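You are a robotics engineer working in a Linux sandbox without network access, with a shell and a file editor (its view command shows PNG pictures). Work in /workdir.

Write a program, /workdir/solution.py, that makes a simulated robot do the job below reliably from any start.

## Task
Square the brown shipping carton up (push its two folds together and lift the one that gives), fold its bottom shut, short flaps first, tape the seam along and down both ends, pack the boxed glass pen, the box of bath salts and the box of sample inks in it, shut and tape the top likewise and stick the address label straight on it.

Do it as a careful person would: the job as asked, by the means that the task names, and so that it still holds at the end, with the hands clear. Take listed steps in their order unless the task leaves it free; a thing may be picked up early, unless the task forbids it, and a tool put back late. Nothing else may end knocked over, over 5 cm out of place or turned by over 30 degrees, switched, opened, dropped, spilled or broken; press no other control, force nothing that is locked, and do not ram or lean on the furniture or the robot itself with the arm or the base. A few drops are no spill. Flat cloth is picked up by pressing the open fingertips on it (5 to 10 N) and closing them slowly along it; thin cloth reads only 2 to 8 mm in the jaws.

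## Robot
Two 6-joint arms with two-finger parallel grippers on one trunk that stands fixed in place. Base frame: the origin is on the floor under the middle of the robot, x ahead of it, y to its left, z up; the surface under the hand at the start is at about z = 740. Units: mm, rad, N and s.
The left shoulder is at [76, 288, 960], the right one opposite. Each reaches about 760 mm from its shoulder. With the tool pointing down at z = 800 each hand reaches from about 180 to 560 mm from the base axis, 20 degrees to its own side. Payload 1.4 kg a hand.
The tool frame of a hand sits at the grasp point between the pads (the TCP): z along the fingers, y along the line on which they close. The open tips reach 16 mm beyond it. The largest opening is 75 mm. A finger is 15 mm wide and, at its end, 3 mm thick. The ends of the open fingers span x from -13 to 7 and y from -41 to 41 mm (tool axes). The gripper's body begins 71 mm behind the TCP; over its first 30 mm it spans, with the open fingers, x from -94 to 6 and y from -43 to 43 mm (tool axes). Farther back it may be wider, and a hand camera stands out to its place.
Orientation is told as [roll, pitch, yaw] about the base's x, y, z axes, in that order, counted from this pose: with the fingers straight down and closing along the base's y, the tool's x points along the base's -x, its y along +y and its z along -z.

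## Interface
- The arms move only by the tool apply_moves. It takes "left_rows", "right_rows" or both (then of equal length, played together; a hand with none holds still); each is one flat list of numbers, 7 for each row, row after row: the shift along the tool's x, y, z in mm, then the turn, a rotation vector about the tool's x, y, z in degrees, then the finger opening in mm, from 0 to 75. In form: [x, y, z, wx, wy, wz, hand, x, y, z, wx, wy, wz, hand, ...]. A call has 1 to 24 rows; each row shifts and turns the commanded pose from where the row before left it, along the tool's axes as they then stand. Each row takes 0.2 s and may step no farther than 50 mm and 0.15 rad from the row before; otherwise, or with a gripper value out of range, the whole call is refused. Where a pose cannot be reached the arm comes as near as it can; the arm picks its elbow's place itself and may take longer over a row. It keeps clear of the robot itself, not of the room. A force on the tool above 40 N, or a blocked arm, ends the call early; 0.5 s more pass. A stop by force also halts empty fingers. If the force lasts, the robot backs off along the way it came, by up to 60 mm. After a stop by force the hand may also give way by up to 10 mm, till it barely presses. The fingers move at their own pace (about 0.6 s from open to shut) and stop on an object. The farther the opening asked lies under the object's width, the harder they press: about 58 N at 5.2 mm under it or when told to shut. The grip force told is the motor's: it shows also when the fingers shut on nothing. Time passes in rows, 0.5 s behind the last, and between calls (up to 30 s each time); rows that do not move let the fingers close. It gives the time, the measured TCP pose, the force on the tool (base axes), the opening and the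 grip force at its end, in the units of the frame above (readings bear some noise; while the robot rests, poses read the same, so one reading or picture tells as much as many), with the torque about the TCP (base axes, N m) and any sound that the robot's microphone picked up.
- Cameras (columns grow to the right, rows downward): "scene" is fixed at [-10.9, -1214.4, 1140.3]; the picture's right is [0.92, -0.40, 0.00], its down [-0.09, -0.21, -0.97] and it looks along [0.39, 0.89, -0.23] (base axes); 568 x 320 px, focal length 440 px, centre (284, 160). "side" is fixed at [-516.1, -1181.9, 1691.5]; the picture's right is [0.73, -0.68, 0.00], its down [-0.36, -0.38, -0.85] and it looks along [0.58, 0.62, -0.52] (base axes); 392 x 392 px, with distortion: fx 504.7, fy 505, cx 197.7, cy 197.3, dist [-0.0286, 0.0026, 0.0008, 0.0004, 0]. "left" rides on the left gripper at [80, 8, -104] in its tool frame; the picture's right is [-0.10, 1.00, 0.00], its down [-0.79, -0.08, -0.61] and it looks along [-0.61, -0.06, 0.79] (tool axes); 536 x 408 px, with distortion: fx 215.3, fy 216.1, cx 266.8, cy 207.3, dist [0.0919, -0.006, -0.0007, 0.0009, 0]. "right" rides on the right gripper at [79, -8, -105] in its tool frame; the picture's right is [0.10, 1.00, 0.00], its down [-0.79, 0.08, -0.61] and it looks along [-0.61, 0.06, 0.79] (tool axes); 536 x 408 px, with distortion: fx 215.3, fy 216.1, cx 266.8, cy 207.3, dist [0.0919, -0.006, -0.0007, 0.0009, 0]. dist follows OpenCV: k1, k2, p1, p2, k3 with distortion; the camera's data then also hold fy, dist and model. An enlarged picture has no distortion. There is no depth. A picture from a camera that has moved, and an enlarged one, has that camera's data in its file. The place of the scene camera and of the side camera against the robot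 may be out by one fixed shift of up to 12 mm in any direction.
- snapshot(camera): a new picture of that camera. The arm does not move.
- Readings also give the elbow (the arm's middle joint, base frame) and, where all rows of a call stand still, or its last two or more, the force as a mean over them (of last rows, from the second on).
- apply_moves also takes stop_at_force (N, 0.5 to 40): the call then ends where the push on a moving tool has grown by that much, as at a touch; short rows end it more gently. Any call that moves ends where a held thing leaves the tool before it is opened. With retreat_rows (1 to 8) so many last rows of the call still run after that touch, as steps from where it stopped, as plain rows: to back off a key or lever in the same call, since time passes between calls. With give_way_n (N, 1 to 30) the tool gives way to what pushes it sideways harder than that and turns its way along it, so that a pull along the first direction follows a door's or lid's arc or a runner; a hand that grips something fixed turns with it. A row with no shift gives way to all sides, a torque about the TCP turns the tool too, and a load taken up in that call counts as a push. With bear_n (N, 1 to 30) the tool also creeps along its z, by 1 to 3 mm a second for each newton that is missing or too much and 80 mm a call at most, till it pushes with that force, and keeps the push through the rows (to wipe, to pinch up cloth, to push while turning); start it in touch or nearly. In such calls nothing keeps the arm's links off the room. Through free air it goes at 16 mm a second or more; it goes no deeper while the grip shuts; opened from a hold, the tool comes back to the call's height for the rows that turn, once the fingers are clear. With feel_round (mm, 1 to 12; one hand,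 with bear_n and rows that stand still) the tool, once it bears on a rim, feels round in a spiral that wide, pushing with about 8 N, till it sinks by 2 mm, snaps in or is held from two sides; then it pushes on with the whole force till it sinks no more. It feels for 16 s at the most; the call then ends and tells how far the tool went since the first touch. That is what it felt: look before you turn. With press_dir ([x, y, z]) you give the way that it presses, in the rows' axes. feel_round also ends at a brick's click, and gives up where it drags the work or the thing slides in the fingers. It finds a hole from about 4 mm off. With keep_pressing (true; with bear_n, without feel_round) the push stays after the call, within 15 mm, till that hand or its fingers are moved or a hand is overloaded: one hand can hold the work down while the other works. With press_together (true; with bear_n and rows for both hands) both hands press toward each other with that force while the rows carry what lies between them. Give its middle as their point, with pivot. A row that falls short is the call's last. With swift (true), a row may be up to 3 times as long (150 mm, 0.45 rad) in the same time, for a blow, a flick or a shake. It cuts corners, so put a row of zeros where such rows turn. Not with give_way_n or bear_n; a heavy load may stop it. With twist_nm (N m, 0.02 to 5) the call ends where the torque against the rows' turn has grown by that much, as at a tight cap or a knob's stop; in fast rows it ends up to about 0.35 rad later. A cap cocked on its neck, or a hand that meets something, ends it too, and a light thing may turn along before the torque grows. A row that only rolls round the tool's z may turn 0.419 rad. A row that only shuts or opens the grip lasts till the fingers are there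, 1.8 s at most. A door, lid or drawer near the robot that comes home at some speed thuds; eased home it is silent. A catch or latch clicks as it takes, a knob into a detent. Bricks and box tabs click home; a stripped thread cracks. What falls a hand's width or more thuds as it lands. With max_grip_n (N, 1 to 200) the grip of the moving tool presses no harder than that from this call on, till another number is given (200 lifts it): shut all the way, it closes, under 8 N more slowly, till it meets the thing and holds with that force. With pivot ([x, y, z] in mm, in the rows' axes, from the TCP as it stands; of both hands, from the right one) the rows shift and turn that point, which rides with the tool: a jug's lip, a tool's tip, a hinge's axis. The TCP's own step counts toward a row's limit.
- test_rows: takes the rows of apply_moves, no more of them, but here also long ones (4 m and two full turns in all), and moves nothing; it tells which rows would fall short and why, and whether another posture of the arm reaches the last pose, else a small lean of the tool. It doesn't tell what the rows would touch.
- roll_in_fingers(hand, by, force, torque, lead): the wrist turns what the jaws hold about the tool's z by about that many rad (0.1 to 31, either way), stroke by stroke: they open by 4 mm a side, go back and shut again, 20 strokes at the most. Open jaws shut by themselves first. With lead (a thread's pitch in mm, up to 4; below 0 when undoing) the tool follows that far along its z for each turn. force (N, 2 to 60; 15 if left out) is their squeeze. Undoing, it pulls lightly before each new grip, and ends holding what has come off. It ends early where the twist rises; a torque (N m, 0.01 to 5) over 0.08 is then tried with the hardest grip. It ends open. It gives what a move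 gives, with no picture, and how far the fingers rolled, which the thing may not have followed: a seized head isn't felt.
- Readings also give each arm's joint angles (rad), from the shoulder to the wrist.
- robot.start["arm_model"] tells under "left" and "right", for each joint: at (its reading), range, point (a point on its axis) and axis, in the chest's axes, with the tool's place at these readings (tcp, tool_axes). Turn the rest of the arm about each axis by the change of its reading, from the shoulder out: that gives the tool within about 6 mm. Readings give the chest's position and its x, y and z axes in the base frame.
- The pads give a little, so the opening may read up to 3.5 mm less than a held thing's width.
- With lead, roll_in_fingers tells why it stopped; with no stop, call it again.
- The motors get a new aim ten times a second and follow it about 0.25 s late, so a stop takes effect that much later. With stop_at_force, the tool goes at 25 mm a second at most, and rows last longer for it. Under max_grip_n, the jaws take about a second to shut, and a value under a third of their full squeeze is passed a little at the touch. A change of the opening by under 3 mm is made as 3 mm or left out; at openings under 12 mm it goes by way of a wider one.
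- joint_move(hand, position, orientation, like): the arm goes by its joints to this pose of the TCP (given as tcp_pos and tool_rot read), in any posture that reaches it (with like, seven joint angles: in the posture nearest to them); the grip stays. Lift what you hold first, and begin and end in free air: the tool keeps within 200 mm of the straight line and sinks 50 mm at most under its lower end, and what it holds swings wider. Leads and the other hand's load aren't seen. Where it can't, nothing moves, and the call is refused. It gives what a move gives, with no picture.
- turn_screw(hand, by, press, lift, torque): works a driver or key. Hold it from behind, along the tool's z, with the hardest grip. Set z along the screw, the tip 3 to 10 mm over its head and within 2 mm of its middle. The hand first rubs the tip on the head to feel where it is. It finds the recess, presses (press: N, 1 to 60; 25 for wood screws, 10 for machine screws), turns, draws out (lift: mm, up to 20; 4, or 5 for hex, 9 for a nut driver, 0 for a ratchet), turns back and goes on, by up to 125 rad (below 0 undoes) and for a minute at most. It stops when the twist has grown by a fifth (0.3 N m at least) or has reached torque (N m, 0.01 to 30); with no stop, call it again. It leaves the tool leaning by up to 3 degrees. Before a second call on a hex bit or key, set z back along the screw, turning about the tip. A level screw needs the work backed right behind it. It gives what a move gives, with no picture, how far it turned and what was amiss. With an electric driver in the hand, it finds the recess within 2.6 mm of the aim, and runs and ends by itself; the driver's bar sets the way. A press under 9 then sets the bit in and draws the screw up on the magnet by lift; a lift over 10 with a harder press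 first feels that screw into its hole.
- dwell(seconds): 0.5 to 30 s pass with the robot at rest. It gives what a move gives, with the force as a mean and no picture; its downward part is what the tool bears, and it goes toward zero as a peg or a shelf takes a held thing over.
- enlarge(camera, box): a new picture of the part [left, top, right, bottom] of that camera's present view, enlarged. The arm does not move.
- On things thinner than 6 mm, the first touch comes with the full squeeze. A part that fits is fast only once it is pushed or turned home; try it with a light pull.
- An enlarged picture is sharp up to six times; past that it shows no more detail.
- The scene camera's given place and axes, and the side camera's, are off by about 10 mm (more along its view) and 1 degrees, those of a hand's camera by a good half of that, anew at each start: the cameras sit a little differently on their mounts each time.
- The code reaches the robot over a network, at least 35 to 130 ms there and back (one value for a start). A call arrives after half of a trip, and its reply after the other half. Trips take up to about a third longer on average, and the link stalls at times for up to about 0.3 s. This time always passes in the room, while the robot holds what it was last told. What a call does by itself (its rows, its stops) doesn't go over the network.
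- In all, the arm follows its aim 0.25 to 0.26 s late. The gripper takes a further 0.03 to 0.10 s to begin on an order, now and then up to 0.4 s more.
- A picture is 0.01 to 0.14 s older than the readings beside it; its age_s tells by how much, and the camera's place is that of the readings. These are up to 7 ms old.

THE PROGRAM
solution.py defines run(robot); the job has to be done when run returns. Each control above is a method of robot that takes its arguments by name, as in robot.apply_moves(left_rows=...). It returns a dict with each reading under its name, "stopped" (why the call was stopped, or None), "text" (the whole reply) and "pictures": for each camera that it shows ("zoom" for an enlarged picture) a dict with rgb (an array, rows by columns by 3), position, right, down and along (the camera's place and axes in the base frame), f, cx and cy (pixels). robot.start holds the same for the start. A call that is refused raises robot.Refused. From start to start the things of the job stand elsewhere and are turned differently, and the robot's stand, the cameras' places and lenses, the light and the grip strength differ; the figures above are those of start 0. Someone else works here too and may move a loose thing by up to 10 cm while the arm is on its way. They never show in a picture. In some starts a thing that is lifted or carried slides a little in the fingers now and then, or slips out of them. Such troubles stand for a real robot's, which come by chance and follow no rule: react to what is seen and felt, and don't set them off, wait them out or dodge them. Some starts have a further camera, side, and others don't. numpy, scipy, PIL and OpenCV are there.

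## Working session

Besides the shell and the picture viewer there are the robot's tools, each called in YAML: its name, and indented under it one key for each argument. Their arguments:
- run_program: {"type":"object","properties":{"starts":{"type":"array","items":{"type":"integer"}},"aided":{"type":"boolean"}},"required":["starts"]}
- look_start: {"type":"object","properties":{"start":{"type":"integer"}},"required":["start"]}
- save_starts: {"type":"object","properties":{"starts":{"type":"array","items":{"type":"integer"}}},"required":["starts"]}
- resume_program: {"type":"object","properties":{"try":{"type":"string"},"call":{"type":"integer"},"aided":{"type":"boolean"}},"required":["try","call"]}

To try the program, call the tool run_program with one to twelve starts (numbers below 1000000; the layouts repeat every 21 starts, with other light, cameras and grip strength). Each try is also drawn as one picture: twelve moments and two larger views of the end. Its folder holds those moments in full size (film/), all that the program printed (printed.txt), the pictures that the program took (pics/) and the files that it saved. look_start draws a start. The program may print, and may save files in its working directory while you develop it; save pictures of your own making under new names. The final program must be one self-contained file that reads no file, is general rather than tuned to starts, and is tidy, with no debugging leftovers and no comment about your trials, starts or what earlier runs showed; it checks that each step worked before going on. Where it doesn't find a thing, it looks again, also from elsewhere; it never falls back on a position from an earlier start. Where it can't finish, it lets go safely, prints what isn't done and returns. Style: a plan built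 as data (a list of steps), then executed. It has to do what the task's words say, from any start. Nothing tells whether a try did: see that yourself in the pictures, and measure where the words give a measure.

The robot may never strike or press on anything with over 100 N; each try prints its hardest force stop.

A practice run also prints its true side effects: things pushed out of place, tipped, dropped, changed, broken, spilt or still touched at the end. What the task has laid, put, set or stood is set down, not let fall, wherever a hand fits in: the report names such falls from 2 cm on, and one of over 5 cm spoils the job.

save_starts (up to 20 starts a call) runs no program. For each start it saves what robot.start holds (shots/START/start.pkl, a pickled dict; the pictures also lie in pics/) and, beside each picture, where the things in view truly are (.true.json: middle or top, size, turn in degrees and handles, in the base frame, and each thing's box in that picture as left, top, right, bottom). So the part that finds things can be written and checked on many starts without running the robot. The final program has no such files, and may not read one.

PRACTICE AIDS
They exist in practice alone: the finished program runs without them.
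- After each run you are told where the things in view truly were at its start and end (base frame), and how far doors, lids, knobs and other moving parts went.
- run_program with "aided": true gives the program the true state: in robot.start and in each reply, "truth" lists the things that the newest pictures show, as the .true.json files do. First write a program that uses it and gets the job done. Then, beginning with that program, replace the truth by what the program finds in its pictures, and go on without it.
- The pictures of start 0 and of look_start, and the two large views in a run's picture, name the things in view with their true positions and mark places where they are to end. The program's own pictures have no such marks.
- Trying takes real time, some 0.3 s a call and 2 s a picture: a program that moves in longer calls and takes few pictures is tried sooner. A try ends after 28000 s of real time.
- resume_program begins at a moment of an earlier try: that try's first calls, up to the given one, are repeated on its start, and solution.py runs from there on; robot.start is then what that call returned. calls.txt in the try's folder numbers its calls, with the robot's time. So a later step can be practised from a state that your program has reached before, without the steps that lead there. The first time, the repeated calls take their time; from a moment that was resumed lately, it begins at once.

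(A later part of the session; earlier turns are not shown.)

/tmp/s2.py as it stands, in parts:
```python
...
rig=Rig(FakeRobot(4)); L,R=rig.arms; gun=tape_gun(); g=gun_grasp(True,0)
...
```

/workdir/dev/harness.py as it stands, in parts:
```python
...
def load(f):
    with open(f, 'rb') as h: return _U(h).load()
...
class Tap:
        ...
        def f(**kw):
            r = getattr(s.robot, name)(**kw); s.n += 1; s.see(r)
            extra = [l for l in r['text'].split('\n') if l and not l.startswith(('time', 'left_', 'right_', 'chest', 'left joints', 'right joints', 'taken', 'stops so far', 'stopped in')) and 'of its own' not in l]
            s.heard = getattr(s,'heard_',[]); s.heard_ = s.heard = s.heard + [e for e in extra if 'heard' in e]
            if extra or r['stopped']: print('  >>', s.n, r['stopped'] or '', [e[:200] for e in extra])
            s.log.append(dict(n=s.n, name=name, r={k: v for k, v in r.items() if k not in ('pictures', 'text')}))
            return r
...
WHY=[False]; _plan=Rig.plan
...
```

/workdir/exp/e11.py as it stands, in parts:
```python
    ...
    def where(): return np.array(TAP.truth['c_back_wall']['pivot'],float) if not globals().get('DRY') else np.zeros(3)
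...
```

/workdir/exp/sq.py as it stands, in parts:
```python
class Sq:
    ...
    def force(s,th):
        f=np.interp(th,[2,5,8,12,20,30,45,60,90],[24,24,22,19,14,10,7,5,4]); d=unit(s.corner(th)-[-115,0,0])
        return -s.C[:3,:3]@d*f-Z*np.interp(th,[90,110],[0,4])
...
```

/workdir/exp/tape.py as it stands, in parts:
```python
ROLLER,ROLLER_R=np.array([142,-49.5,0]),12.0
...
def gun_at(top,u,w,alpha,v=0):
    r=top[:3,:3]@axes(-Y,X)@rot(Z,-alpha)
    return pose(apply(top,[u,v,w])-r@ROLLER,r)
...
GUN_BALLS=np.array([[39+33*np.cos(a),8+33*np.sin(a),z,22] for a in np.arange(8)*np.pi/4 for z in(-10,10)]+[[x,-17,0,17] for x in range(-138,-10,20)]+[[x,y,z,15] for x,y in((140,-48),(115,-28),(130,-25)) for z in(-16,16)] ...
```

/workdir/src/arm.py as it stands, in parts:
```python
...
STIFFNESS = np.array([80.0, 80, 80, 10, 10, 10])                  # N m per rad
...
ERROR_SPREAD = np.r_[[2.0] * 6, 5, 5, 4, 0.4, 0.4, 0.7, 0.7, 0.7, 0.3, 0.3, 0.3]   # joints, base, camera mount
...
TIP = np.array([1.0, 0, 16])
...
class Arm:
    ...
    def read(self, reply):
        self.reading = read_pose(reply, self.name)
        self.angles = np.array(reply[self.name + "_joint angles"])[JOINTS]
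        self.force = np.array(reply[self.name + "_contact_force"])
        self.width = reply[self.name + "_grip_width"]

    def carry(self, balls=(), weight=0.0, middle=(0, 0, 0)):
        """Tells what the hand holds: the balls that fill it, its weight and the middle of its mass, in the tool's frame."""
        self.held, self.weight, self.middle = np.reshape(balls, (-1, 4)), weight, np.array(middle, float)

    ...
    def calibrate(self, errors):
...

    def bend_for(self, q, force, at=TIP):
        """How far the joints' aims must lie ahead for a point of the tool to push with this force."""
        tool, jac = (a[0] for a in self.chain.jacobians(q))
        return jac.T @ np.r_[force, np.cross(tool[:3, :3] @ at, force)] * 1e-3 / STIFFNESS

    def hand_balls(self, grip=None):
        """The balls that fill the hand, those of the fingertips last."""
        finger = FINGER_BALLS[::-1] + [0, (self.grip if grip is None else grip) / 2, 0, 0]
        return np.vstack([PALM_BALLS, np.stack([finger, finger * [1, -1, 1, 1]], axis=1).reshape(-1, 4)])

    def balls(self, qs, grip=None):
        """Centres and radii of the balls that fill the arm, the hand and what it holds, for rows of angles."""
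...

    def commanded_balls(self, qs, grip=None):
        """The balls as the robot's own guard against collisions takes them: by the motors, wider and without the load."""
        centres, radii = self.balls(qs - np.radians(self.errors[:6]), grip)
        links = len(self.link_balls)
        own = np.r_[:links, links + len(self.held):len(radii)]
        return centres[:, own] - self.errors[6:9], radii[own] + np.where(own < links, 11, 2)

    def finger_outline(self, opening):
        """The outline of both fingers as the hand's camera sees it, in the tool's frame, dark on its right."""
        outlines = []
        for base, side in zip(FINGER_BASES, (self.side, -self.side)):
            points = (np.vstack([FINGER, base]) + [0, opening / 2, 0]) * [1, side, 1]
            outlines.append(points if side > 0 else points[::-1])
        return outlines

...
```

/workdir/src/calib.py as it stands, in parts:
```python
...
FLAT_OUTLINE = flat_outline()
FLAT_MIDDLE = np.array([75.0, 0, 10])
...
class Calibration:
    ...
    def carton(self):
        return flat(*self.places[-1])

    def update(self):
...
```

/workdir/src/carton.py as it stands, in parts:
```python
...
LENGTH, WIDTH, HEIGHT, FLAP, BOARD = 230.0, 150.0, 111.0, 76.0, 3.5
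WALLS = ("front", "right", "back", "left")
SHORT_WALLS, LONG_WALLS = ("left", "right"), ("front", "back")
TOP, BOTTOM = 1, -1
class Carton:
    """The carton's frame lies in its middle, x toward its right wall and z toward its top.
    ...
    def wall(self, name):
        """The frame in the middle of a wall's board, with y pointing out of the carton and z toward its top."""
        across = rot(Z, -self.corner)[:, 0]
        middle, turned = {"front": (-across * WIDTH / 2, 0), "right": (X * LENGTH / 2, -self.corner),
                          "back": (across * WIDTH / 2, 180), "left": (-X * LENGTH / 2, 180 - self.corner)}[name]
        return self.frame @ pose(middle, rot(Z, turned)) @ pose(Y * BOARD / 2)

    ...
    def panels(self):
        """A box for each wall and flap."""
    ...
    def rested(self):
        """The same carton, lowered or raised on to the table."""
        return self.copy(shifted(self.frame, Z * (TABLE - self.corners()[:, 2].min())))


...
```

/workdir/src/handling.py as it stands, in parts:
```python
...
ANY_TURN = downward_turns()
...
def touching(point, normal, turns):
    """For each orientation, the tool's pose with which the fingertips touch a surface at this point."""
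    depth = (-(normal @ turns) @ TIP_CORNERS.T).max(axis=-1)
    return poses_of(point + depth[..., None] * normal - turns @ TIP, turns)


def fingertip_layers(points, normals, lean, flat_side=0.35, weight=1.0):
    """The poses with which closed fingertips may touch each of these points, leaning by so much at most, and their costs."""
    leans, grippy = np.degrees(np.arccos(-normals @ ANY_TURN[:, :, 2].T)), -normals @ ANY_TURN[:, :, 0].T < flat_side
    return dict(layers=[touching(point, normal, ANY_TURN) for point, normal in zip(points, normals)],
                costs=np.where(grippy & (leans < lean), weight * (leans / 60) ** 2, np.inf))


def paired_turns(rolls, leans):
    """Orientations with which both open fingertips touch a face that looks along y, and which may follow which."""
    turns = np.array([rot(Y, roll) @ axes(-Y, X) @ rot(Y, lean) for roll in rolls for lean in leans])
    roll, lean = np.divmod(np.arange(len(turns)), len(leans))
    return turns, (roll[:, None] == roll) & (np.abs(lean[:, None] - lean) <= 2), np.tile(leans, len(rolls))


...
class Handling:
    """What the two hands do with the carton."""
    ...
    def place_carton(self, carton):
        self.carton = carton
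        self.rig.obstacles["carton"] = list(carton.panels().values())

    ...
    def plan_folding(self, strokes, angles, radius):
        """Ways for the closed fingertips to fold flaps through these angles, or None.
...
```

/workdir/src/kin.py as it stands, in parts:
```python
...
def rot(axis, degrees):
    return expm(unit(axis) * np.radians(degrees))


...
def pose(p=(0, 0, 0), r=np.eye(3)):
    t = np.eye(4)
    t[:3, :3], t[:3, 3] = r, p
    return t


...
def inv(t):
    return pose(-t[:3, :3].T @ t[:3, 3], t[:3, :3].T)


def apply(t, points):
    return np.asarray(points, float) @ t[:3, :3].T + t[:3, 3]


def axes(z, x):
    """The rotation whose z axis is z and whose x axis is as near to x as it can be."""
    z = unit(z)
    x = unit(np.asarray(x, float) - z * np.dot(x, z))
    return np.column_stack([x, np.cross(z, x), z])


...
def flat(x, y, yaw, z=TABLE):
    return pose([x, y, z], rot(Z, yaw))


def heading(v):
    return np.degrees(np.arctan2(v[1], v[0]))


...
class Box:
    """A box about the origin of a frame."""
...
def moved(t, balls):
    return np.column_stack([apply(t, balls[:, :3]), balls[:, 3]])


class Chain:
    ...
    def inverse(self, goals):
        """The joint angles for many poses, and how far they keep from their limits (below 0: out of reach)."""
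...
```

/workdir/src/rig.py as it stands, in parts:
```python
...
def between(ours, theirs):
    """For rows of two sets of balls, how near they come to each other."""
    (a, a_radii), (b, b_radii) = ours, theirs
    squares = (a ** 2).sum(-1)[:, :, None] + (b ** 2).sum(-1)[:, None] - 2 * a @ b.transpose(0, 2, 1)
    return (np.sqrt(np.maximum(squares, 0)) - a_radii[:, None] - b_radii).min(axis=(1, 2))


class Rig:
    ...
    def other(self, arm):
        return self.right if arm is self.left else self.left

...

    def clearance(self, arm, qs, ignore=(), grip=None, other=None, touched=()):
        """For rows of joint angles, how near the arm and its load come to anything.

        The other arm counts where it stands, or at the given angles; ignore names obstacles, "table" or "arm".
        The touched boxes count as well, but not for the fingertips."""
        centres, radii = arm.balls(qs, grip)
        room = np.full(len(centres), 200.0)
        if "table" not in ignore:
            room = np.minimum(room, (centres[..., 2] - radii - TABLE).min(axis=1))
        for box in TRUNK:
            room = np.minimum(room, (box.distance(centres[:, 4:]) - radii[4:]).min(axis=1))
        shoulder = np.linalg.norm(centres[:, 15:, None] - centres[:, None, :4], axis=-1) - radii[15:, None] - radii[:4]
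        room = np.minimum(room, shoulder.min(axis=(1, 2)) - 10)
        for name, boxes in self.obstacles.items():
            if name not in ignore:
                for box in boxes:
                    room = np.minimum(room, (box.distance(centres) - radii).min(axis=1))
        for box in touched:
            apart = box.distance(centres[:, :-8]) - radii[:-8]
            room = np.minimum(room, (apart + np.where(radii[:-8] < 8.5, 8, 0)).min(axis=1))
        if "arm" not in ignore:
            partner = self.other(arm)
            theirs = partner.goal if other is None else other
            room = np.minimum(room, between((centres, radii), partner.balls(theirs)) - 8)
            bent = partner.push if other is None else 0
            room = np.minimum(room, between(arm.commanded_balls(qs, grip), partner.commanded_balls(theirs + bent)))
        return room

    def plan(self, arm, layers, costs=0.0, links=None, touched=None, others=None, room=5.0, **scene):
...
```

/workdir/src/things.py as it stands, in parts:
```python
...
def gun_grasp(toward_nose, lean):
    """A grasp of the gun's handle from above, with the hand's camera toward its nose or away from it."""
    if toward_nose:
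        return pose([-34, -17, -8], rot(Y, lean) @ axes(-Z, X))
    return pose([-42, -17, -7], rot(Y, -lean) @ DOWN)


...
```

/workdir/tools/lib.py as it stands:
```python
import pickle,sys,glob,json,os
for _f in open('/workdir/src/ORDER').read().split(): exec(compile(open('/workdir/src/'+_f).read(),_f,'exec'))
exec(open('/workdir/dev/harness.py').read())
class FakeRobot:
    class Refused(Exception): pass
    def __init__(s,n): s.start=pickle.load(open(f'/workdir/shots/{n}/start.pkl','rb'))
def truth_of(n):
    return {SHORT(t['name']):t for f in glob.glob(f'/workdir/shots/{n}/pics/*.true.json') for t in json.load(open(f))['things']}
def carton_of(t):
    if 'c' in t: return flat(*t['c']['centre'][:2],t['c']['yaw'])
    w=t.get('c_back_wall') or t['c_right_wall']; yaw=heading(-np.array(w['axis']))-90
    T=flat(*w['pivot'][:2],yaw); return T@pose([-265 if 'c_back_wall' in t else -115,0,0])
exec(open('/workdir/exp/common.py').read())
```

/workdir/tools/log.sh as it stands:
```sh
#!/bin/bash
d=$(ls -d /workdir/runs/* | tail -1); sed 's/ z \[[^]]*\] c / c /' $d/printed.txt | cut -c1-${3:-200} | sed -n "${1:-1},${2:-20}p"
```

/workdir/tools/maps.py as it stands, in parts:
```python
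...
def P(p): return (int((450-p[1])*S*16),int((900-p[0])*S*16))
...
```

```bash
cd /workdir && tools/log.sh 1 34 190
```

```text
270  at [ 411.8 -176.9  871.5] x [0.13, -0.99, 0.0] z [-0.0, -0.0, -1.0] corner 89.3 bot(f,r,b,l) [53.1 87.9 45.8 88.3] top [ 1.5  0.  -0.2  0.8]
left cost 0.2 z [[0.1, -0.7, -0.7], [0.1, -0.7, -0.7], [0.1, -0.7, -0.7]] q [[43, 31, 74, 32, 61, -27], [43, 32, 81, 25, 61, -27]]
280  at [ 412.  -176.6  871.4] x [0.14, -0.99, -0.0] z [-0.0, 0.0, -1.0] corner 89.3 bot(f,r,b,l) [90.3 90.  90.3 90. ] top [1.3 0.  0.1 0.8]
282 (138, -52, 90, 0, 0) roller [144.2   9.1 -38.6] a 88.7 | carton [0. 0. 0.] yaw 0.0 [90 90 90 90] [1 0 0 1] L [-58.5  -2.1  -1.4]
CHECKPOINT 287 ready
  >> 288  ['heard: rip']
288 (130.5, -52, 90, -5, 0) roller [128.8   0.7 -48.6] a 90.1 | carton [0. 0. 0.] yaw 0.0 [90 90 90 90] [1 0 0 1] L [-52.6  -3.4  -1.2]
  >> 289  ['heard: rip']
289 (130.5, -10, 90, -5, 0) roller [128.   -3.8 -15.4] a 90.3 | carton [-0.7 -0.   0.1] yaw -0.1 [90 90 90 90] [1 0 0 1] L [-52.3  -3.2  -0.9]
290 (130.5, -5, 90, -5, 0) roller [128.   -3.8  -9.9] a 90.3 | carton [-0.9  0.   0.3] yaw -0.1 [90 90 90 90] [1 0 0 1] L [-52.3  -3.2  -0.9]
291 (130.5, 0, 90, -5, 0) roller [128.1  -3.6  -4.6] a 90.3 | carton [-0.7  0.1  0.1] yaw -0.1 [90 90 90 90] [1 0 0 1] L [-52.3  -3.2  -0.9]
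292 (130.5, 4, 90, -5, 0) roller [101.   -2.4  11. ] a 93.9 | carton [-0.9  0.1 -0. ] yaw -0.0 [90 90 90 90] [1 0 0 1] L [-52.2  -3.3  -0.9]
  >> 293  ['heard: rip']
293 (100, 12, 88, 0, -6) roller [92.4 -3.8  9.7] a 89.1 | carton [-0.9  0.1 -0. ] yaw -0.0 [90 90 90 90] [1 0 0 1] L [-52.2  -3.3  -0.9]
  >> 294  ['heard: rip']
294 (55, 12, 85, 0, -6) roller [60.1 -3.1  9.6] a 84.1 | carton [-0.9  0.2 -0. ] yaw -0.0 [90 90 90 90] [1 0 0 1] L [-52.   -3.1  -1.6]
  >> 298  ['heard: rip']
298 (0, 12, 70, 0, -6) roller [ 7.8 -1.3 10.9] a 68.6 | carton [-0.9  0.4 -0. ] yaw 0.0 [90 90 90 90] [1 0 0 1] L [-600.7  -62.2   64.5]
  >> 299  ['heard: rip, rip']
299 (-50, 12, 40, 0, -6) roller [-42.1  -5.7  11.1] a 38.0 | carton [-0.9  0.4 -0. ] yaw 0.0 [90 90 90 90] [1 0 0 1] L [-600.7  -62.2   64.5]
  >> 300  ['heard: rip']
300 (-100, 12, 8, 0, -6) roller [-95.4  -5.7  10.2] a 7.8 | carton [-0.9  0.4  0. ] yaw 0.0 [90 90 90 90] [1 0 0 1] L [-600.7  -62.2   64.5]
  no plan left 4 layers: 1:-2['arm']
-40 None
-20 14.520710300904621
left cost 14.5 z [[0.5, -0.4, -0.8], [0.6, -0.4, -0.7], [0.5, -0.4, -0.8]] q [[55, 42, 61, 38, 100, 14], [55, 42, 61, 38, 100, 14]]
  >> 306  ['left hand out of reach, approached as far as the arm can: row 6 (row 6: the arm would meet the other arm; short by 16.0 mm and 0.052 rad)']
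CHECKPOINT 306 edge
  >> 307  ['right hand out of reach, approached as far as the arm can: row 1 (row 1: the arm would meet the other arm; short by 5.0 mm and 0.017 rad)']
307 (-110, 12, 8, 0, -6) roller [-97.3  -6.1  10. ] a 7.7 | carton [-0.9  0.4 -0. ] yaw -0.0 [90 90 90 90] [1 0 0 1] L [-21.   -2.    0.4]
  >> 308  ['right hand out of reach, approached as far as the arm can: row 1 (row 1: the arm would meet the other arm; short by 21.0 mm and 0.07 rad)']
308 (-115, 12, 8, 0, -6) roller [-97.3  -6.1  10. ] a 7.7 | carton [-0.9  0.4 -0. ] yaw -0.0 [90 90 90 90] [1 0 0 1] L [-20.6  -1.8   1.1]
  >> 309  ['right hand out of reach, approached as far as the arm can: row 1 (row 1: the arm would meet the other arm; short by 21.0 mm and 0.07 rad)']
309 (-120, 12, 8, 0, -6) roller [-97.3  -6.1  10. ] a 7.7 | carton [-0.9  0.4 -0. ] yaw -0.0 [90 90 90 90] [1 0 0 1] L [-20.6  -1.8   1.1]
```

```bash
cd /workdir && python3 - <<'P'
s=open('src/arm.py').read()
old=s[s.index('    def bend_for(self, q, force, at=TIP):'):s.index('    def hand_balls(')]
new='''    def bend_for(self, q, force, at=TIP):
        """How far the joints' aims must lie ahead for a point of the tool to push with this force."""
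        tools, jacobians = self.chain.jacobians(q)
        forces = np.broadcast_to(force, (len(tools), 3))
        wrenches = np.hstack([forces, np.cross(tools[:, :3, :3] @ at, forces)])
        return (wrenches[:, None] @ jacobians).reshape(np.shape(q)) * 1e-3 / STIFFNESS

'''
s=s.replace(old,new)
old=s[s.index('    def commanded_balls('):s.index('    def finger_outline(')]
new='''    def commanded_balls(self, qs, grip=None):
        """The balls as the robot's own guard against collisions takes them: by the motors' aims, wider, without the load."""
        if self.weight:
            qs = qs + self.bend_for(qs, self.weight * Z, self.middle)
        centres, radii = self.balls(qs - np.radians(self.errors[:6]), grip)
        links = len(self.link_balls)
        own = np.r_[:links, links + len(self.held):len(radii)]
        return centres[:, own] - self.errors[6:9], radii[own] + np.where(own < links, 11, 2)

'''
s=s.replace(old,new)
open('src/arm.py','w').write(s)
s=open('src/rig.py').read()
s=s.replace("def clearance(self, arm, qs, ignore=(), grip=None, other=None, touched=()):","def clearance(self, arm, qs, ignore=(), grip=None, other=None, touched=(), thrust=None):")
s=s.replace("The touched boxes count as well, but not for the fingertips.\"\"\"","The touched boxes count as well, but not for the fingertips, which push with the given thrust.\"\"\"")
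old=s[s.index('        if "arm" not in ignore:\n'):s.index('        return room\n')]
new='''        if "arm" not in ignore:
            partner = self.other(arm)
            room = np.minimum(room, between((centres, radii), partner.balls(partner.goal if other is None else other)) - 8)
            theirs = partner.commanded_balls(partner.goal + partner.push if other is None else other)
            for aims in [qs] if thrust is None else [qs, qs + arm.bend_for(qs, thrust)]:
                room = np.minimum(room, between(arm.commanded_balls(aims, grip), theirs))
'''
s=s.replace(old,new)
open('src/rig.py','w').write(s)
P
cat > /tmp/brace.py <<'P'
exec(open('/workdir/tools/lib.py').read())
exec(open('/workdir/exp/h.py').read()); exec(open('/workdir/exp/tape.py').read())
job=load(glob.glob('/workdir/runs/036*/ck_0270*')[0])['job']; rig=job.rig; L,R=rig.arms; gun=job.gun
for a in rig.arms: a.thrust=np.zeros(3); a.calibrate(a.errors)
rig.obstacles={}
def setg(lean):
    gun.grasp=gun_grasp(True,lean); R.carry(moved(inv(gun.grasp),GUN_BALLS),5.6,inv(gun.grasp)[:3,3]); R.grip=22
def best(x,y,yaw,z,al,N=10,uv=None):
    top=flat(x,y,yaw-90,z); U=top[:3,0]; at=apply(inv(gun.grasp),ROLLER)
    q,sl=R.chain.inverse([gun_at(top,u,w,al)@gun.grasp for u,w in ((-100,12),(-130,0),(-130,-52))])
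    if sl.min()<0: return -99,None
    own=rig.clearance(R,q,ignore=('arm',)).min()
    if own<0: return -98,None
    box=[Box(top,[-119,-79,-114],[119,79,0])]; out=(-97,None)
    T=ANY_TURN[(-ANY_TURN[:,2,2]>np.cos(np.radians(42)))&(-ANY_TURN[:,2,0]<0.35)]
    for u,v in uv or [(-95,-55),(-95,55),(-60,-55),(-60,55),(-60,0),(-20,0),(-20,-55),(-20,55)]:
        ql,s=L.chain.inverse(touching(apply(top,[u,v,0]),Z,T)); ok=s>0.03
        if not ok.any(): continue
        ql=ql[ok]; f=np.min([rig.clearance(L,ql,other=qq[None],grip=0,touched=box,thrust=-N*Z-2.5*U,ignore=('table',)) if 0 else rig.clearance(L,ql,other=qq[None],grip=0,thrust=-N*Z-2.5*U,ignore=('table',)) for qq in q],axis=0)
        k=f.argmax()
        if f[k]>out[0]: out=(f[k],(u,v,T[ok][k][:,2].round(1).tolist(),round(own),round(np.degrees(sl.min()))))
    return out
if __name__=='__main__':
  for lean in (0,15):
    setg(lean)
    for z in (927,854.5):
      for al in (5,20):
        print('lean',lean,'z',z,'alpha',al)
        for y in (-100,-170,-240):
            print('  y',y,' | '.join(' '.join('%3.0f'%best(x,y,yaw,z,al)[0] for yaw in (-15,0,15,30)) for x in (350,400,450)))
P
time python3 /tmp/brace.py
```

```text
lean 0 z 927 alpha 5
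  y -100 -99 -98 -98 -98 | -99  13 -98 -98 | -99  21 -98 -98
  y -170   1 -98 -98 -98 |  -6   5 -98 -98 |  -5   5 -98 -98
  y -240 -18 -98 -98 -99 | -18 -11 -98 -99 | -30 -18 -98 -99
lean 0 z 927 alpha 20
  y -100  -5  -7 -15   2 | -99  -1 -16   7 | -99   0 -16   7
  y -170 -17 -14   6  15 | -22 -13  -2  13 | -26 -19 -16   2
  y -240 -32 -24  12  25 | -37 -35  -6  13 | -44 -36 -16 -11
lean 0 z 854.5 alpha 5
  y -100 -99 -98 -98 -98 | -99 -98 -98 -98 | -99 -98 -98 -98
  y -170   2 -98 -98 -99 |  -0  12 -98 -99 | -99   9 -98 -99
  y -240 -15 -98 -99 -99 | -18 -10 -99 -99 | -21 -11 -99 -99
lean 0 z 854.5 alpha 20
  y -100  12 -98 -98 -98 | -99   5 -98 -98 | -99   4 -98 -98
  y -170 -11 -98 -98 -99 | -17  -8 -98 -99 | -24 -10 -98 -99
  y -240 -29 -98 -99 -99 | -34 -22 -98 -99 | -35 -29 -98 -99
lean 15 z 927 alpha 5
  y -100  18 -98 -98 -98 |  19  21 -98 -98 | -99  24 -98 -98
  y -170   1 -98 -98 -99 |  -6   6 -98 -99 |  -9   6 -98 -99
  y -240 -12 -98 -99 -99 | -24  -9 -99 -99 | -32 -19 -98 -99
lean 15 z 927 alpha 20
  y -100  11  -1   1   3 |   8   6  -2  10 |  -3  -5 -11   7
  y -170 -12  -8  12 -99 | -17 -14  -2 -99 | -24 -22 -16 -99
  y -240 -25  -7 -99 -99 | -30 -29 -99 -99 | -42 -39 -16 -99
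lean 15 z 854.5 alpha 5
  y -100  24 -98 -98 -99 | -99 -98 -98 -99 | -99  20 -98 -99
  y -170   5 -98 -99 -99 |   1 -98 -99 -99 |  -5  -3 -98 -99
  y -240 -15 -99 -99 -99 | -18 -99 -99 -99 | -30 -22 -99 -99
lean 15 z 854.5 alpha 20
  y -100   9 -98 -98 -99 |   7   7 -98 -99 | -99  10 -98 -99
  y -170  -8 -98 -99 -99 |  -9   2 -99 -99 | -19 -10 -99 -99
  y -240 -24 -99 -99 -99 | -32 -99 -99 -99 | -34 -32 -99 -99
real	0m11.942s
user	0m11.290s
sys	0m0.753s
```

```bash
cd /workdir && cat > /tmp/brace2.py <<'P'
__name__='x'
exec(open('/tmp/brace.py').read())
import itertools
def best2(x,y,yaw,z,al,N=10,maxlean=55,uv=None,depth=-45):
    top=flat(x,y,yaw-90,z); U=top[:3,0]
    q,sl=R.chain.inverse([gun_at(top,u,w,al)@gun.grasp for u,w in ((-105,12),(-130,0),(-130,depth))])
    if sl.min()<0: return -99,None
    own=rig.clearance(R,q,ignore=('arm',)).min()
    if own<0: return -98,None
    box=[Box(top,[-119,-79,-114],[119,79,0])]; out=(-97,None)
    T=ANY_TURN[(-ANY_TURN[:,2,2]>np.cos(np.radians(maxlean)))]
    for u,v in uv or [(-100,-62),(-100,62),(-50,-62),(-50,62),(-50,0),(0,62),(0,-62)]:
        ql,s=L.chain.inverse(touching(apply(top,[u,v,0]),Z,T)); ok=s>0.03
        if not ok.any(): continue
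        ql=ql[ok]; f=rig.clearance(L,ql,other=q[1][None],grip=0,thrust=-N*Z-2.5*U,ignore=('table',),touched=())
        k=np.argsort(-f)[:12]
        f=np.min([f[k]]+[rig.clearance(L,ql[k],other=qq[None],grip=0,thrust=-N*Z-2.5*U,ignore=('table',)) for qq in q[[0,2]]],axis=0)
        j=k[f.argmax()]
        if f.max()>out[0]: out=(f.max(),(u,v,T[ok][j][:,2].round(1).tolist(),T[ok][j][:,0].round(1).tolist(),round(own),round(np.degrees(sl.min()))))
    return out
z=float(sys.argv[1])
res=[]
for lean in (0,15):
    setg(lean)
    for al,x,y,yaw in itertools.product((0,20,40),(340,390,440),(-60,-130,-200,-270),(-20,-5,10,25,40)):
        b=best2(x,y,yaw,z,al); res.append((b[0],lean,al,x,y,yaw,b[1]))
res.sort(key=lambda r:-r[0])
for r in res[:22]: print(z,round(r[0]),*r[1:])
P
(python3 /tmp/brace2.py 927 > /tmp/o1 &  python3 /tmp/brace2.py 854.5 > /tmp/o2; wait); cat /tmp/o1 /tmp/o2
```

```text
927.0 60 15 40 340 -130 40 (0, 62, [-0.5, -0.6, -0.6], [-0.4, -0.5, 0.8], 16, 2)
927.0 54 0 40 340 -200 40 (0, 62, [-0.0, -0.7, -0.7], [-0.3, 0.6, -0.7], 11, 10)
927.0 45 0 20 390 -200 40 (-50, 62, [-0.3, -0.6, -0.8], [-0.3, -0.7, 0.6], 17, 8)
927.0 40 15 40 390 -200 40 (0, 62, [-0.0, -0.7, -0.7], [-0.3, 0.6, -0.7], 56, 0)
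927.0 39 0 40 390 -200 40 (-50, 62, [-0.3, -0.6, -0.8], [-0.3, -0.7, 0.6], 47, 10)
927.0 38 0 40 390 -130 40 (-50, 62, [-0.3, -0.6, -0.8], [-0.3, -0.7, 0.6], 47, 24)
927.0 38 15 40 390 -130 40 (-50, 62, [-0.3, -0.6, -0.8], [-0.3, -0.7, 0.6], 56, 4)
927.0 37 0 40 440 -200 40 (-50, 62, [-0.0, -0.7, -0.7], [-0.7, 0.5, -0.5], 81, 12)
927.0 37 15 40 440 -200 40 (-50, 62, [-0.0, -0.7, -0.7], [-0.7, 0.5, -0.5], 60, 4)
927.0 36 0 20 440 -200 40 (0, 62, [-0.0, -0.7, -0.7], [-0.4, -0.6, 0.7], 33, 8)
927.0 30 0 20 390 -130 40 (-50, 62, [-0.0, -0.7, -0.7], [-0.4, -0.6, 0.7], 17, 14)
927.0 27 0 20 440 -130 40 (-50, 62, [-0.0, -0.7, -0.7], [-0.4, -0.6, 0.7], 33, 15)
927.0 26 15 0 390 -60 -5 (0, 62, [0.3, -0.3, -0.9], [0.9, 0.3, 0.2], 24, 15)
927.0 25 0 40 440 -130 40 (-50, 62, [-0.3, -0.6, -0.8], [-0.3, -0.7, 0.6], 81, 26)
927.0 25 15 40 440 -130 40 (-50, 62, [-0.3, -0.6, -0.8], [-0.3, -0.7, 0.6], 60, 6)
927.0 25 0 20 340 -200 25 (-50, 62, [-0.0, -0.7, -0.7], [-0.3, 0.6, -0.7], 16, 16)
927.0 25 0 20 340 -270 25 (-50, 62, [-0.0, -0.7, -0.7], [-0.3, 0.6, -0.7], 17, 10)
927.0 23 0 40 340 -200 25 (-50, 62, [-0.5, -0.6, -0.6], [-0.4, -0.5, 0.8], 37, 24)
927.0 23 15 40 340 -200 25 (-50, 62, [-0.5, -0.6, -0.6], [-0.4, -0.5, 0.8], 37, 0)
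927.0 22 15 40 340 -60 40 (-100, 62, [-0.5, -0.6, -0.6], [0.3, -0.8, 0.6], 16, 7)
927.0 21 0 20 390 -200 25 (-50, 62, [-0.0, -0.7, -0.7], [-0.4, -0.6, 0.7], 35, 16)
927.0 21 15 20 390 -130 25 (-50, 62, [-0.0, -0.7, -0.7], [-0.4, -0.6, 0.7], 18, 7)
854.5 45 0 40 390 -130 40 (-50, 62, [-0.5, -0.6, -0.6], [-0.4, -0.5, 0.8], 7, 7)
854.5 37 0 40 440 -130 40 (-50, 62, [-0.0, -0.7, -0.7], [-0.7, 0.5, -0.5], 29, 8)
854.5 37 0 40 440 -200 40 (-50, 62, [-0.0, -0.7, -0.7], [-0.7, 0.5, -0.5], 29, 1)
854.5 23 15 0 390 -130 -5 (0, 62, [0.1, -0.5, -0.8], [0.9, 0.5, -0.2], 11, 25)
854.5 23 0 40 440 -60 40 (-50, 62, [-0.0, -0.7, -0.7], [-0.0, -0.7, 0.7], 29, 16)
854.5 23 15 20 440 -60 -5 (0, 62, [0.5, -0.3, -0.8], [-0.8, -0.3, -0.4], 40, 13)
854.5 23 0 0 390 -130 -5 (0, 62, [0.1, -0.5, -0.8], [0.9, 0.5, -0.2], 10, 10)
854.5 21 0 40 390 -200 25 (-100, 62, [-0.5, -0.6, -0.6], [-0.0, -0.7, 0.7], 29, 8)
854.5 20 0 40 390 -60 40 (-100, 62, [-0.0, -0.7, -0.7], [-0.7, 0.5, -0.5], 7, 15)
854.5 19 15 0 340 -130 -20 (-50, 62, [0.3, -0.3, -0.9], [-0.8, 0.4, -0.4], 31, 14)
854.5 19 0 40 440 -130 25 (-100, 62, [-0.0, -0.7, -0.7], [-0.7, 0.5, -0.5], 30, 18)
854.5 19 0 40 390 -130 25 (-100, 62, [-0.0, -0.7, -0.7], [-0.7, 0.5, -0.5], 29, 17)
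854.5 19 0 40 440 -200 25 (-100, 62, [-0.0, -0.7, -0.7], [-0.7, 0.5, -0.5], 30, 10)
854.5 19 0 40 390 -270 25 (-100, 62, [-0.0, -0.7, -0.7], [-0.7, 0.5, -0.5], 29, 1)
854.5 18 0 40 390 -60 25 (-100, 62, [-0.0, -0.7, -0.7], [-0.0, -0.7, 0.7], 29, 26)
854.5 17 0 40 440 -270 25 (-100, 62, [-0.0, -0.7, -0.7], [-0.7, 0.5, -0.5], 29, 3)
854.5 17 0 40 440 -60 25 (-100, 62, [-0.0, -0.7, -0.7], [-0.0, -0.7, 0.7], 30, 28)
854.5 16 15 0 440 -130 -5 (0, 62, [0.3, -0.6, -0.7], [-0.9, 0.1, -0.5], 43, 25)
854.5 16 15 0 390 -130 -20 (-50, 62, [0.3, -0.3, -0.9], [-1.0, 0.0, -0.3], 15, 10)
854.5 14 0 20 440 -60 10 (-50, -62, [0.3, -0.3, -0.9], [-0.8, 0.4, -0.4], 1, 22)
854.5 14 15 20 390 -60 -5 (0, 62, [0.5, -0.3, -0.8], [-0.8, -0.3, -0.4], 15, 24)
854.5 12 0 40 340 -200 10 (-100, 62, [-0.3, -0.6, -0.8], [-0.1, 0.8, -0.6], 22, 17)
```

```bash
cd /workdir
cat tools/maps.py | head -30; cat > /tmp/lay.py <<'P'
exec(open('/workdir/tools/lib.py').read())
for n in range(20):
    t=truth_of(n); C=carton_of(t); P=apply(C,FLAT_OUTLINE.reshape(-1,3)); g=lambda k:(np.array(t[k]['centre'][:2]).round().astype(int).tolist(),round(t[k]['yaw'])) if k in t else None
    print(n,'carton',apply(C,FLAT_MIDDLE)[:2].round(),round(heading(C[:,0])),'minx',P[:,0].min().round(),'label',g('address_label'),'gun',g('red_tape_gun'),'pen',g('pen'),'salts',g('bath_salts'),'inks',g('sample_inks'))
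P
python3 /tmp/lay.py
```

```text
exec(open('/workdir/tools/lib.py').read())
tiles=[]
S=0.27
def P(p): return (int((450-p[1])*S*16),int((900-p[0])*S*16))
def rect(im,T,lo,hi,col,fill=True):
    c=apply(T,[[lo[0],lo[1],0],[hi[0],lo[1],0],[hi[0],hi[1],0],[lo[0],hi[1],0]]); pts=np.array([P(p) for p in c])
    cv2.fillPoly(im,[pts],col,cv2.LINE_AA,4) if fill else cv2.polylines(im,[pts],True,col,1,cv2.LINE_AA,4)
for n in range(20):
    t=truth_of(n); im=np.full((int(900*S),int(1300*S),3),235,np.uint8)
    for x in range(0,900,100): cv2.line(im,P([x,450]),P([x,-850]),(205,205,205),1,8,4)
    for y in range(-800,450,100): cv2.line(im,P([0,y]),P([900,y]),(205,205,205) if y else (120,120,120),1,8,4)
    for y in (300,-300): cv2.circle(im,P([60,y]),12*16,(0,0,0),-1,8,4)
    T=carton_of(t); c=dict(centre=T[:3,3].round(),yaw=round(heading(T[:,0]))); rect(im,T,(-115,-131),(265,131),(200,150,90)); rect(im,T,(-115,-55),(115,55),(0,0,0),False)
    for k,col in (('pen',(130,40,170)),('bath_salts',(220,190,0)),('sample_inks',(0,150,150)),('label_feeder',(50,50,50)),('address_label',(255,255,255)),('red_tape_gun',(220,50,30))):
        if k in t: s=np.array(t[k]['size'])/2; rect(im,flat(*t[k]['centre'][:2],t[k]['yaw']),-s,s,col)
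    st=FakeRobot(n).start
    for cam in ('scene','side','right'):
        if cam in st['pictures']:
            p=Picture(st['pictures'][cam]); r=p.rgb+4; m=(r[...,0]>2.0*r[...,1])&(r[...,0]>70)&(r[...,1]<1.5*r[...,2]); v,u=np.nonzero(m)
            if len(u):
                for q in p.on_plane(np.column_stack([u,v]),785):
                    if abs(q).max()<2000: cv2.circle(im,P(q),8,(220,50,30),-1,8,4)
    cv2.putText(im,str(n),(4,16),0,.55,(0,0,0),2); im[-1]=0; im[:,-1]=0; tiles.append(im)
    g=t.get('red_tape_gun'); print(n,c['centre'][:2],c['yaw'],g and (g['centre'][:2],g['yaw']), t.get('address_label',{}).get('centre'), t.get('address_label',{}).get('yaw'))
sheet(tiles,4)
0 carton [ 406. -243.] -86 minx 266.0 label ([534, 62], -78) gun None pen ([242, 63], -83) salts ([381, 147], -46) inks ([416, 22], 27)
1 carton [ 493. -342.] -90 minx 362.0 label ([650, 15], -82) gun None pen ([414, 174], -82) salts ([540, 165], 107) inks ([438, -63], 173)
2 carton [ 418. -216.] -103 minx 248.0 label ([499, 68], -99) gun None pen ([244, 52], -89) salts ([368, 183], 29) inks ([393, 74], -153)
3 carton [ 517. -152.] -97 minx 362.0 label ([657, 123], -100) gun None pen ([348, 189], -84) salts ([451, 241], 109) inks ([539, 208], 90)
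4 carton [ 370. -227.] -77 minx 203.0 label ([581, 65], -85) gun None pen ([313, 116], 73) salts ([478, 219], -14) inks ([436, 91], -161)
5 carton [ 441. -268.] -90 minx 310.0 label ([646, -72], -80) gun None pen ([455, 187], 81) salts ([607, 89], 140) inks ([484, -17], 144)
6 carton [ 487. -192.] -86 minx 347.0 label ([663, 167], -115) gun None pen ([393, 162], -112) salts ([511, 323], -104) inks ([547, 114], -52)
7 carton [ 541. -322.] -68 minx 353.0 label ([616, -28], -89) gun None pen ([379, 36], -112) salts ([510, -34], 12) inks ([633, 122], 91)
8 carton [ 468. -270.] -69 minx 282.0 label ([606, 124], -71) gun ([509, -514], 3) pen ([366, 121], -86) salts ([471, 168], 174) inks ([463, 37], 16)
9 carton [ 525. -231.] -101 minx 360.0 label ([718, 73], -112) gun None pen ([524, 248], -74) salts ([692, 233], -124) inks ([594, 64], -59)
10 carton [ 395. -267.] -72 minx 215.0 label ([510, 115], -110) gun None pen ([239, 122], -89) salts ([382, 143], 139) inks ([345, -2], -133)
11 carton [ 484. -212.] -80 minx 326.0 label ([604, 197], -94) gun None pen ([401, 272], 113) salts ([511, 205], -92) inks ([597, 73], 161)
12 carton [ 490. -281.] -93 minx 348.0 label ([593, 19], -90) gun None pen ([276, 72], 97) salts ([398, 168], 151) inks ([358, -44], -83)
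13 carton [ 479. -206.] -69 minx 293.0 label ([607, 122], -85) gun None pen ([336, 133], -91) salts ([484, 131], -66) inks ([609, 254], -85)
14 carton [ 390. -164.] -76 minx 221.0 label ([527, 110], -100) gun None pen ([350, 91], -11) salts ([282, 338], -42) inks ([408, 230], -75)
15 carton [ 324. -315.] -77 minx 157.0 label ([492, 17], -91) gun None pen ([266, 76], 81) salts ([388, 132], -91) inks ([385, -26], -3)
16 carton [ 423. -272.] -100 minx 262.0 label ([620, 78], -78) gun None pen ([380, 177], -89) salts ([539, 236], 145) inks ([380, -2], 158)
17 carton [ 419. -300.] -85 minx 275.0 label ([586, -68], -67) gun None pen ([305, 75], -91) salts ([408, 25], -70) inks ([555, 118], -104)
18 carton [ 475. -250.] -90 minx 344.0 label ([600, 70], -90) gun None pen ([382, 198], 86) salts ([492, 219], -48) inks ([358, -7], -144)
19 carton [ 383. -291.] -105 minx 207.0 label ([500, 20], -90) gun None pen ([249, 150], -78) salts ([404, 171], 9) inks ([353, -24], -8)
```

```bash
cd /workdir && cat > src/taping.py <<'P'
# ----------------------------------------------------------------------------------------------------------------------
# Taping a seam
# ----------------------------------------------------------------------------------------------------------------------

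ROLLER, ROLLER_RADIUS = np.array([142, -49.5, 0]), 12.0
WALL_REACH, TAIL = LENGTH / 2 + BOARD + ROLLER_RADIUS, 48.0
Strip = namedtuple("Strip", "seam hold brace slopes cost")


def seam_of(carton):
    """The frame in the middle of the carton's upper face, with x along the seam to the robot's right."""
    along_it = carton.frame[:3, 0] * -np.sign(carton.frame[1, 0])
    return pose(carton.frame[:3, 3] + Z * (HEIGHT + BOARD) / 2, axes(Z, along_it * [1, 1, 0]))


def gun_at(seam, along_it, above, slope):
    """The gun's frame with its roller's axle at a place by the seam and its handle raised by a slope in degrees."""
    turned = seam[:3, :3] @ axes(-Y, X) @ rot(Z, -slope)
    return pose(apply(seam, [along_it, 0, above]) - turned @ ROLLER, turned)


STATIONS = [(WALL_REACH + 30, -TAIL), (WALL_REACH, -TAIL), (WALL_REACH, 0), (100, 12), (50, 12),
            (0, 12), (-50, 12), (-100, 12), (-WALL_REACH, 0), (-WALL_REACH, -TAIL), (-WALL_REACH - 30, -TAIL)]


class Taping:
    """The right hand draws the gun up the right wall, along the seam and down the left wall; the left holds the carton."""

    def __init__(self, rig):
        self.rig = rig

    def plan(self, shut, grasp):
        """How to tape this carton with the gun in this grasp, or None."""
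        rig, seam = self.rig, seam_of(shut)
        scene = dict(ignore=("carton", "table"), touched=[list(shut.panels().values())] * 4)
        slopes = np.arange(0, 91, 10)
        layers = [[gun_at(seam, *station, slope) @ grasp for slope in slopes] for station in STATIONS]
        costs, best = np.zeros((len(STATIONS), len(slopes))), None
        costs[:3, :-1] = costs[3, :-3] = np.inf
        for finish in slopes[:5]:
            costs[7:] = np.where(slopes == finish, 0, np.inf)
            gun = rig.plan(rig.right, layers, costs, np.abs(slopes[:, None] - slopes) <= 30, ignore=("carton", "arm"), grip=22)
            if gun is None:
                continue
            for spot in ([-40, 0, 0], [-50, 30, 0], [-50, 62, 0]):
                points = apply(seam, spot) + np.outer([25, 0, 0, 0], Z)
                brace = rig.plan(rig.left, **fingertip_layers(points, np.tile(Z, (4, 1)), 52, flat_side=1), **scene,
                                 links=np.eye(len(ANY_TURN), dtype=bool), others=gun.qs[[7, 7, 8, 9]], grip=0, thrust=-15 * Z)
                if brace and (best is None or gun.cost + brace.cost + spot[1] / 10 < best[0]):
                    best = gun.cost + brace.cost + spot[1] / 10, gun, brace
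        if best is None:
            return None
        cost, gun, brace = best
        turns, links, leans = paired_turns([0, 180], np.arange(-56, 57, 8))
        faces = np.array([seam @ pose([-55, 0, above], axes(-Y, X)) for above in (60, 30, 0, 0)])
        hold = rig.plan(rig.left, faces[:, None] @ touching(0 * Y, Y, turns), ((np.abs(leans) - 40) / 25) ** 2, links, **scene,
                        others=gun.qs[[0, 0, 2, 4]], grip=75, thrust=-15 * Z)
        return hold and Strip(seam, hold, brace, slopes[gun.picks], cost + hold.cost)
P
cat src/ORDER; echo "kin.py cam.py fit.py arm.py rig.py carton.py calib.py handling.py things.py taping.py" > src/ORDER
cat > /tmp/scan.py <<'P'
exec(open('/workdir/tools/lib.py').read())
exec(open('/workdir/exp/h.py').read())
import itertools
job=load(glob.glob('/workdir/runs/036*/ck_0270*')[0])['job']; rig=job.rig; L,R=rig.arms; gun=job.gun
for a in rig.arms: a.thrust=np.zeros(3); a.calibrate(np.zeros(len(ERROR_SPREAD)))
rig.obstacles={}; h=Handling(rig); tp=Taping(rig)
GUN_BALLS=np.array([[39+33*np.cos(a),8+33*np.sin(a),z,22] for a in np.arange(8)*np.pi/4 for z in(-10,10)]+[[x,-17,0,17] for x in range(-138,-10,20)]+[[x,y,z,15] for x,y in((140,-48),(115,-28),(130,-25)) for z in(-16,16)])
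def standing(x,y,yaw,end,short=0,long=0):
    c=Carton((bottom_up if end==BOTTOM else upright)(x,y,yaw))
    if end==TOP: c.flaps.update({(w,BOTTOM):90 for w in WALLS})
    c=c.rested(); c.flaps.update({(w,end):short if w in SHORT_WALLS else long for w in WALLS}); return c
def tape_cost(x,y,yaw,end,lean):
    g=gun_grasp(True,lean); R.carry(moved(inv(g),GUN_BALLS),5.6,inv(g)[:3,3]); R.grip=22
    p=tp.plan(standing(x,y,yaw,end,90,90),g); R.carry(); return p
def side_of(c,arm,walls,dirn=Y): return max(walls,key=lambda w: arm.side*c.wall(w)[:3,1]@dirn)
def fold_cost(x,y,yaw,end,kind):
    h.place_carton(standing(x,y,yaw,end,0 if kind=='s' else 90,0)); c=h.carton
    if kind=='s': p=h.plan_folding({a:((side_of(c,a,SHORT_WALLS),end),0) for a in rig.arms},np.array([0,20,40,60,80,100,120,135,150]),lambda a:np.interp(a,[0,90,130],[62,56,52]))
    else: p=h.plan_folding({a:((side_of(c,a,LONG_WALLS,X),end),-20) for a in rig.arms},np.array([0,15,30,45,60,75,90]),lambda a:np.interp(a,[0,90],[60,54]))
    rig.obstacles={}; return p and sum(w.cost for w in p.ways.values())
f=lambda v:'  -' if v is None else '%3.0f'%min(v,999)
if __name__=='__main__':
  end=int(sys.argv[1]); t0=time.time()
  for yaw in (10,25,40,55):
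    print('end',end,'yaw',yaw,'x=340,400,460,520: tape(lean0) tape(lean 12) short long')
    for y in (-130,-200,-270,-340):
        print(y,' | '.join(' '.join([f((p:=tape_cost(x,y,yaw,end,l)) and p.cost) for l in (0,12)]+[f(fold_cost(x,y,yaw,end,k)) for k in 'sl']) for x in (340,400,460,520)),flush=True)
  print(time.time()-t0)
P
(python3 /tmp/scan.py -1 > /tmp/o1 2>&1 &  python3 /tmp/scan.py 1 > /tmp/o2 2>&1; wait); cat /tmp/o1 /tmp/o2
```

```text
kin.py cam.py fit.py arm.py rig.py carton.py calib.py handling.py things.py
end -1 yaw 10 x=340,400,460,520: tape(lean0) tape(lean 12) short long
-130   -   -   -  39 |   -   -   -  51 |  29   -   -   - |   -   -   -   -
-200   -   -   -  44 |   -   -   -  57 |   -   -   -   - |   -   -   -   -
-270   -   -   -  53 |   -   -   -  65 |   -   -   -   - |   -   -   -   -
-340   -   -   -  70 |   -   -   -   - |   -   -   -   - |   -   -   -   -
end -1 yaw 25 x=340,400,460,520: tape(lean0) tape(lean 12) short long
-130  23  30   -  28 |   -  27   -  35 |   -   - 111  45 |   -   -   -  63
-200  27  47   -  32 |  26   -   -  40 |   -   -   -  50 |   -   -   -  74
-270  33   -   -  37 |   -   -   -  44 |   -   -   -  62 |   -   -   -   -
-340   -   -   -  43 |   -   -   -  59 |   -   -   -   - |   -   -   -   -
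end -1 yaw 40 x=340,400,460,520: tape(lean0) tape(lean 12) short long
-130   -   -   -  20 |  19  26   -  24 |  21  24   -  30 |   -   -   -  41
-200   -   -   -  22 |  23  42   -  27 |  28  36   -  34 |   -   -   -  44
-270   -   -   -  24 |   -   -   -  31 |   -   -   -  38 |   -   -   -  57
-340   -   -   -  31 |   -   -   -  35 |   -   -   -  57 |   -   -   -   -
end -1 yaw 55 x=340,400,460,520: tape(lean0) tape(lean 12) short long
-130   -   -   -  16 |  22  39   -  18 |  19  25   -  23 |  20  23   -  28
-200   -   -   -  17 |   -   -   -  19 |  35   -   -  24 |   -   -   -  28
-270   -   -   -  20 |   -   -   -  21 |   -   -   -  27 |   -   -   -  34
-340   -   -   -  23 |   -   -   -  30 |   -   -   -  36 |   -   -   -  66
73.52389144897461
end 1 yaw 10 x=340,400,460,520: tape(lean0) tape(lean 12) short long
-130   -   -   -  35 |   -   -   -  51 |   -   -   -  65 |  16   -   -   -
-200   -   -   -  42 |   -   -   -  55 |   -   -   -   - |   -   -   -   -
-270   -   -   -  53 |   -   -   -  64 |   -   -   -   - |   -   -   -   -
-340   -   -   -  62 |   -   -   -   - |   -   -   -   - |   -   -   -   -
end 1 yaw 25 x=340,400,460,520: tape(lean0) tape(lean 12) short long
-130   -   -   -  26 |  22   -   -  32 |   -   -   -  41 |   -   -   -  56
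-200   -   -   -  31 |  29   -   -  38 |   -   -   -  46 |   -   -   -  69
-270   -   -   -  34 |   -   -   -  42 |   -   -   -  54 |   -   -   -   -
-340   -   -   -  40 |   -   -   -  52 |   -   -   -   - |   -   -   -   -
end 1 yaw 40 x=340,400,460,520: tape(lean0) tape(lean 12) short long
-130   -   -   -  19 |   -   -   -  23 |  21   -   -  29 |  25   -   -  38
-200   -   -   -  19 |   -   -   -  24 |   -   -   -  31 |   -   -   -  38
-270   -   -   -  22 |   -   -   -  28 |   -   -   -  35 |   -   -   -  52
-340   -   -   -  24 |   -   -   -  33 |   -   -   -  46 |   -   -   -   -
end 1 yaw 55 x=340,400,460,520: tape(lean0) tape(lean 12) short long
-130   -   -   -  15 |   -   -   -  18 |   -   -   -  20 |   -   -   -  27
-200   -   -   -  15 |   -   -   -  18 |   -   -   -  22 |   -   -   -  26
-270   -   -   -  16 |   -   -   -  20 |   -   -   -  25 |   -   -   -  29
-340   -   -   -  17 |   -   -   -  26 |   -   -   -  30 |   -   -   -  56
75.75822520256042
```

```bash
cd /workdir && cat > /tmp/s2.py <<'P'
__name__='x'
exec(open('/tmp/scan.py').read())
WHY[0]=True
for end in (-1,1):
  for site in ((400,-200,10),(400,-200,25),(400,-200,40),(460,-130,40)):
    print(end,site); print(fold_cost(*site,end,'s'))
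print('tape')
for site in ((400,-200,40),(400,-130,40),(460,-200,40)):
    print(site); tape_cost(*site,1,0)
P
python3 /tmp/s2.py 2>&1 | cut -c1-200
```

```text
-1 (400, -200, 10)
  no plan left 11 layers: 9:-3['touched'] 10:-3['touched']
None
-1 (400, -200, 25)
  no plan left 11 layers: 10:-2['touched']
None
-1 (400, -200, 40)
  no plan left 11 layers: no chain
None
-1 (460, -130, 40)
  no plan right 11 layers: 1:-1['touched'] 2:1['touched'] 3:1['touched'] 4:-1['touched'] 5:-11['touched'] 6:-11['touched'] 7:-14['touched'] 8:-12['touched'] 9:-15['touched'] 10:-15['arm']
  no plan right 11 layers: 1:-1['touched'] 2:1['touched'] 3:1['touched'] 4:3['touched'] 5:-1['touched'] 6:-0['touched'] 7:-2['touched'] 8:0['touched'] 9:-5['touched'] 10:3['touched']
None
1 (400, -200, 10)
  no plan right 11 layers: 1:3['touched'] 4:2['touched'] 5:-9['touched'] 6:-12['touched'] 7:-11['touched'] 8:-13['touched'] 9:-12['touched'] 10:-16['arm']
  no plan right 11 layers: 1:3['touched'] 4:2['touched'] 5:-1['touched'] 6:-4['touched'] 7:-2['touched'] 8:-12['touched'] 9:-12['touched'] 10:-11['touched']
None
1 (400, -200, 25)
  no plan right 11 layers: 1:1['touched'] 2:3['touched'] 3:3['touched'] 4:1['touched'] 5:-11['touched'] 6:-12['touched'] 7:-14['touched'] 8:-14['touched'] 9:-14['touched'] 10:-13['arm']
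  no plan right 11 layers: 1:1['touched'] 2:3['touched'] 3:3['touched'] 4:3['touched'] 5:-3['touched'] 6:-1['touched'] 7:-7['touched'] 8:-12['touched'] 9:-11['touched'] 10:-12['touched']
None
1 (400, -200, 40)
  no plan right 11 layers: 1:-1['touched'] 2:1['touched'] 3:2['touched'] 4:0['arm'] 5:-9['touched'] 6:-12['touched'] 7:-14['arm'] 8:-12['touched'] 9:-13['touched'] 10:-13['touched']
  no plan right 11 layers: 1:-1['touched'] 2:1['touched'] 3:2['touched'] 4:3['touched'] 5:0['touched'] 6:-0['touched'] 7:-7['touched'] 8:-9['touched'] 9:-11['touched'] 10:-10['touched']
None
1 (460, -130, 40)
  no plan right 11 layers: 1:-1['touched'] 2:1['touched'] 3:2['touched'] 4:1['touched'] 5:-12['touched'] 6:-12['touched'] 7:-14['arm'] 8:-14['touched'] 9:-13['arm'] 10:-17['arm']
  no plan right 11 layers: 1:-1['touched'] 2:1['touched'] 3:2['touched'] 4:3['touched'] 5:-1['touched'] 6:-0['touched'] 7:-7['touched'] 8:-11['touched'] 9:-11['touched'] 10:-11['touched']
None
tape
(400, -200, 40)
  no plan right 11 layers: 7:reach(-27) 8:reach(-24) 9:reach(-32) 10:reach(-26)
  no plan right 11 layers: 7:reach(-16) 8:reach(-15) 9:reach(-28) 10:reach(-22)
  no plan right 11 layers: 7:reach(-3) 8:reach(-5) 9:reach(-22) 10:reach(-16)
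  no plan right 11 layers: 9:reach(-14) 10:reach(-10)
  no plan right 11 layers: 9:reach(-4) 10:reach(-2)
(400, -130, 40)
  no plan right 11 layers: 7:reach(-11) 8:reach(-8) 9:reach(-16) 10:reach(-10)
  no plan right 11 layers: 7:reach(-3) 8:reach(-2) 9:reach(-11) 10:reach(-7)
  no plan right 11 layers: 8:0body 9:reach(-7) 10:reach(-3)
  no plan right 11 layers: 9:reach(-2) 10:-19body
  no plan right 11 layers: 10:-2body
(460, -200, 40)
  no plan right 11 layers: 7:reach(-24) 8:reach(-22) 9:reach(-31) 10:reach(-26)
  no plan right 11 layers: 7:reach(-14) 8:reach(-14) 9:reach(-26) 10:reach(-21)
  no plan right 11 layers: 7:reach(-2) 8:reach(-4) 9:reach(-19) 10:reach(-15)
  no plan right 11 layers: 9:reach(-11) 10:reach(-9)
  no plan right 11 layers: 9:reach(-2) 10:reach(-1)
```

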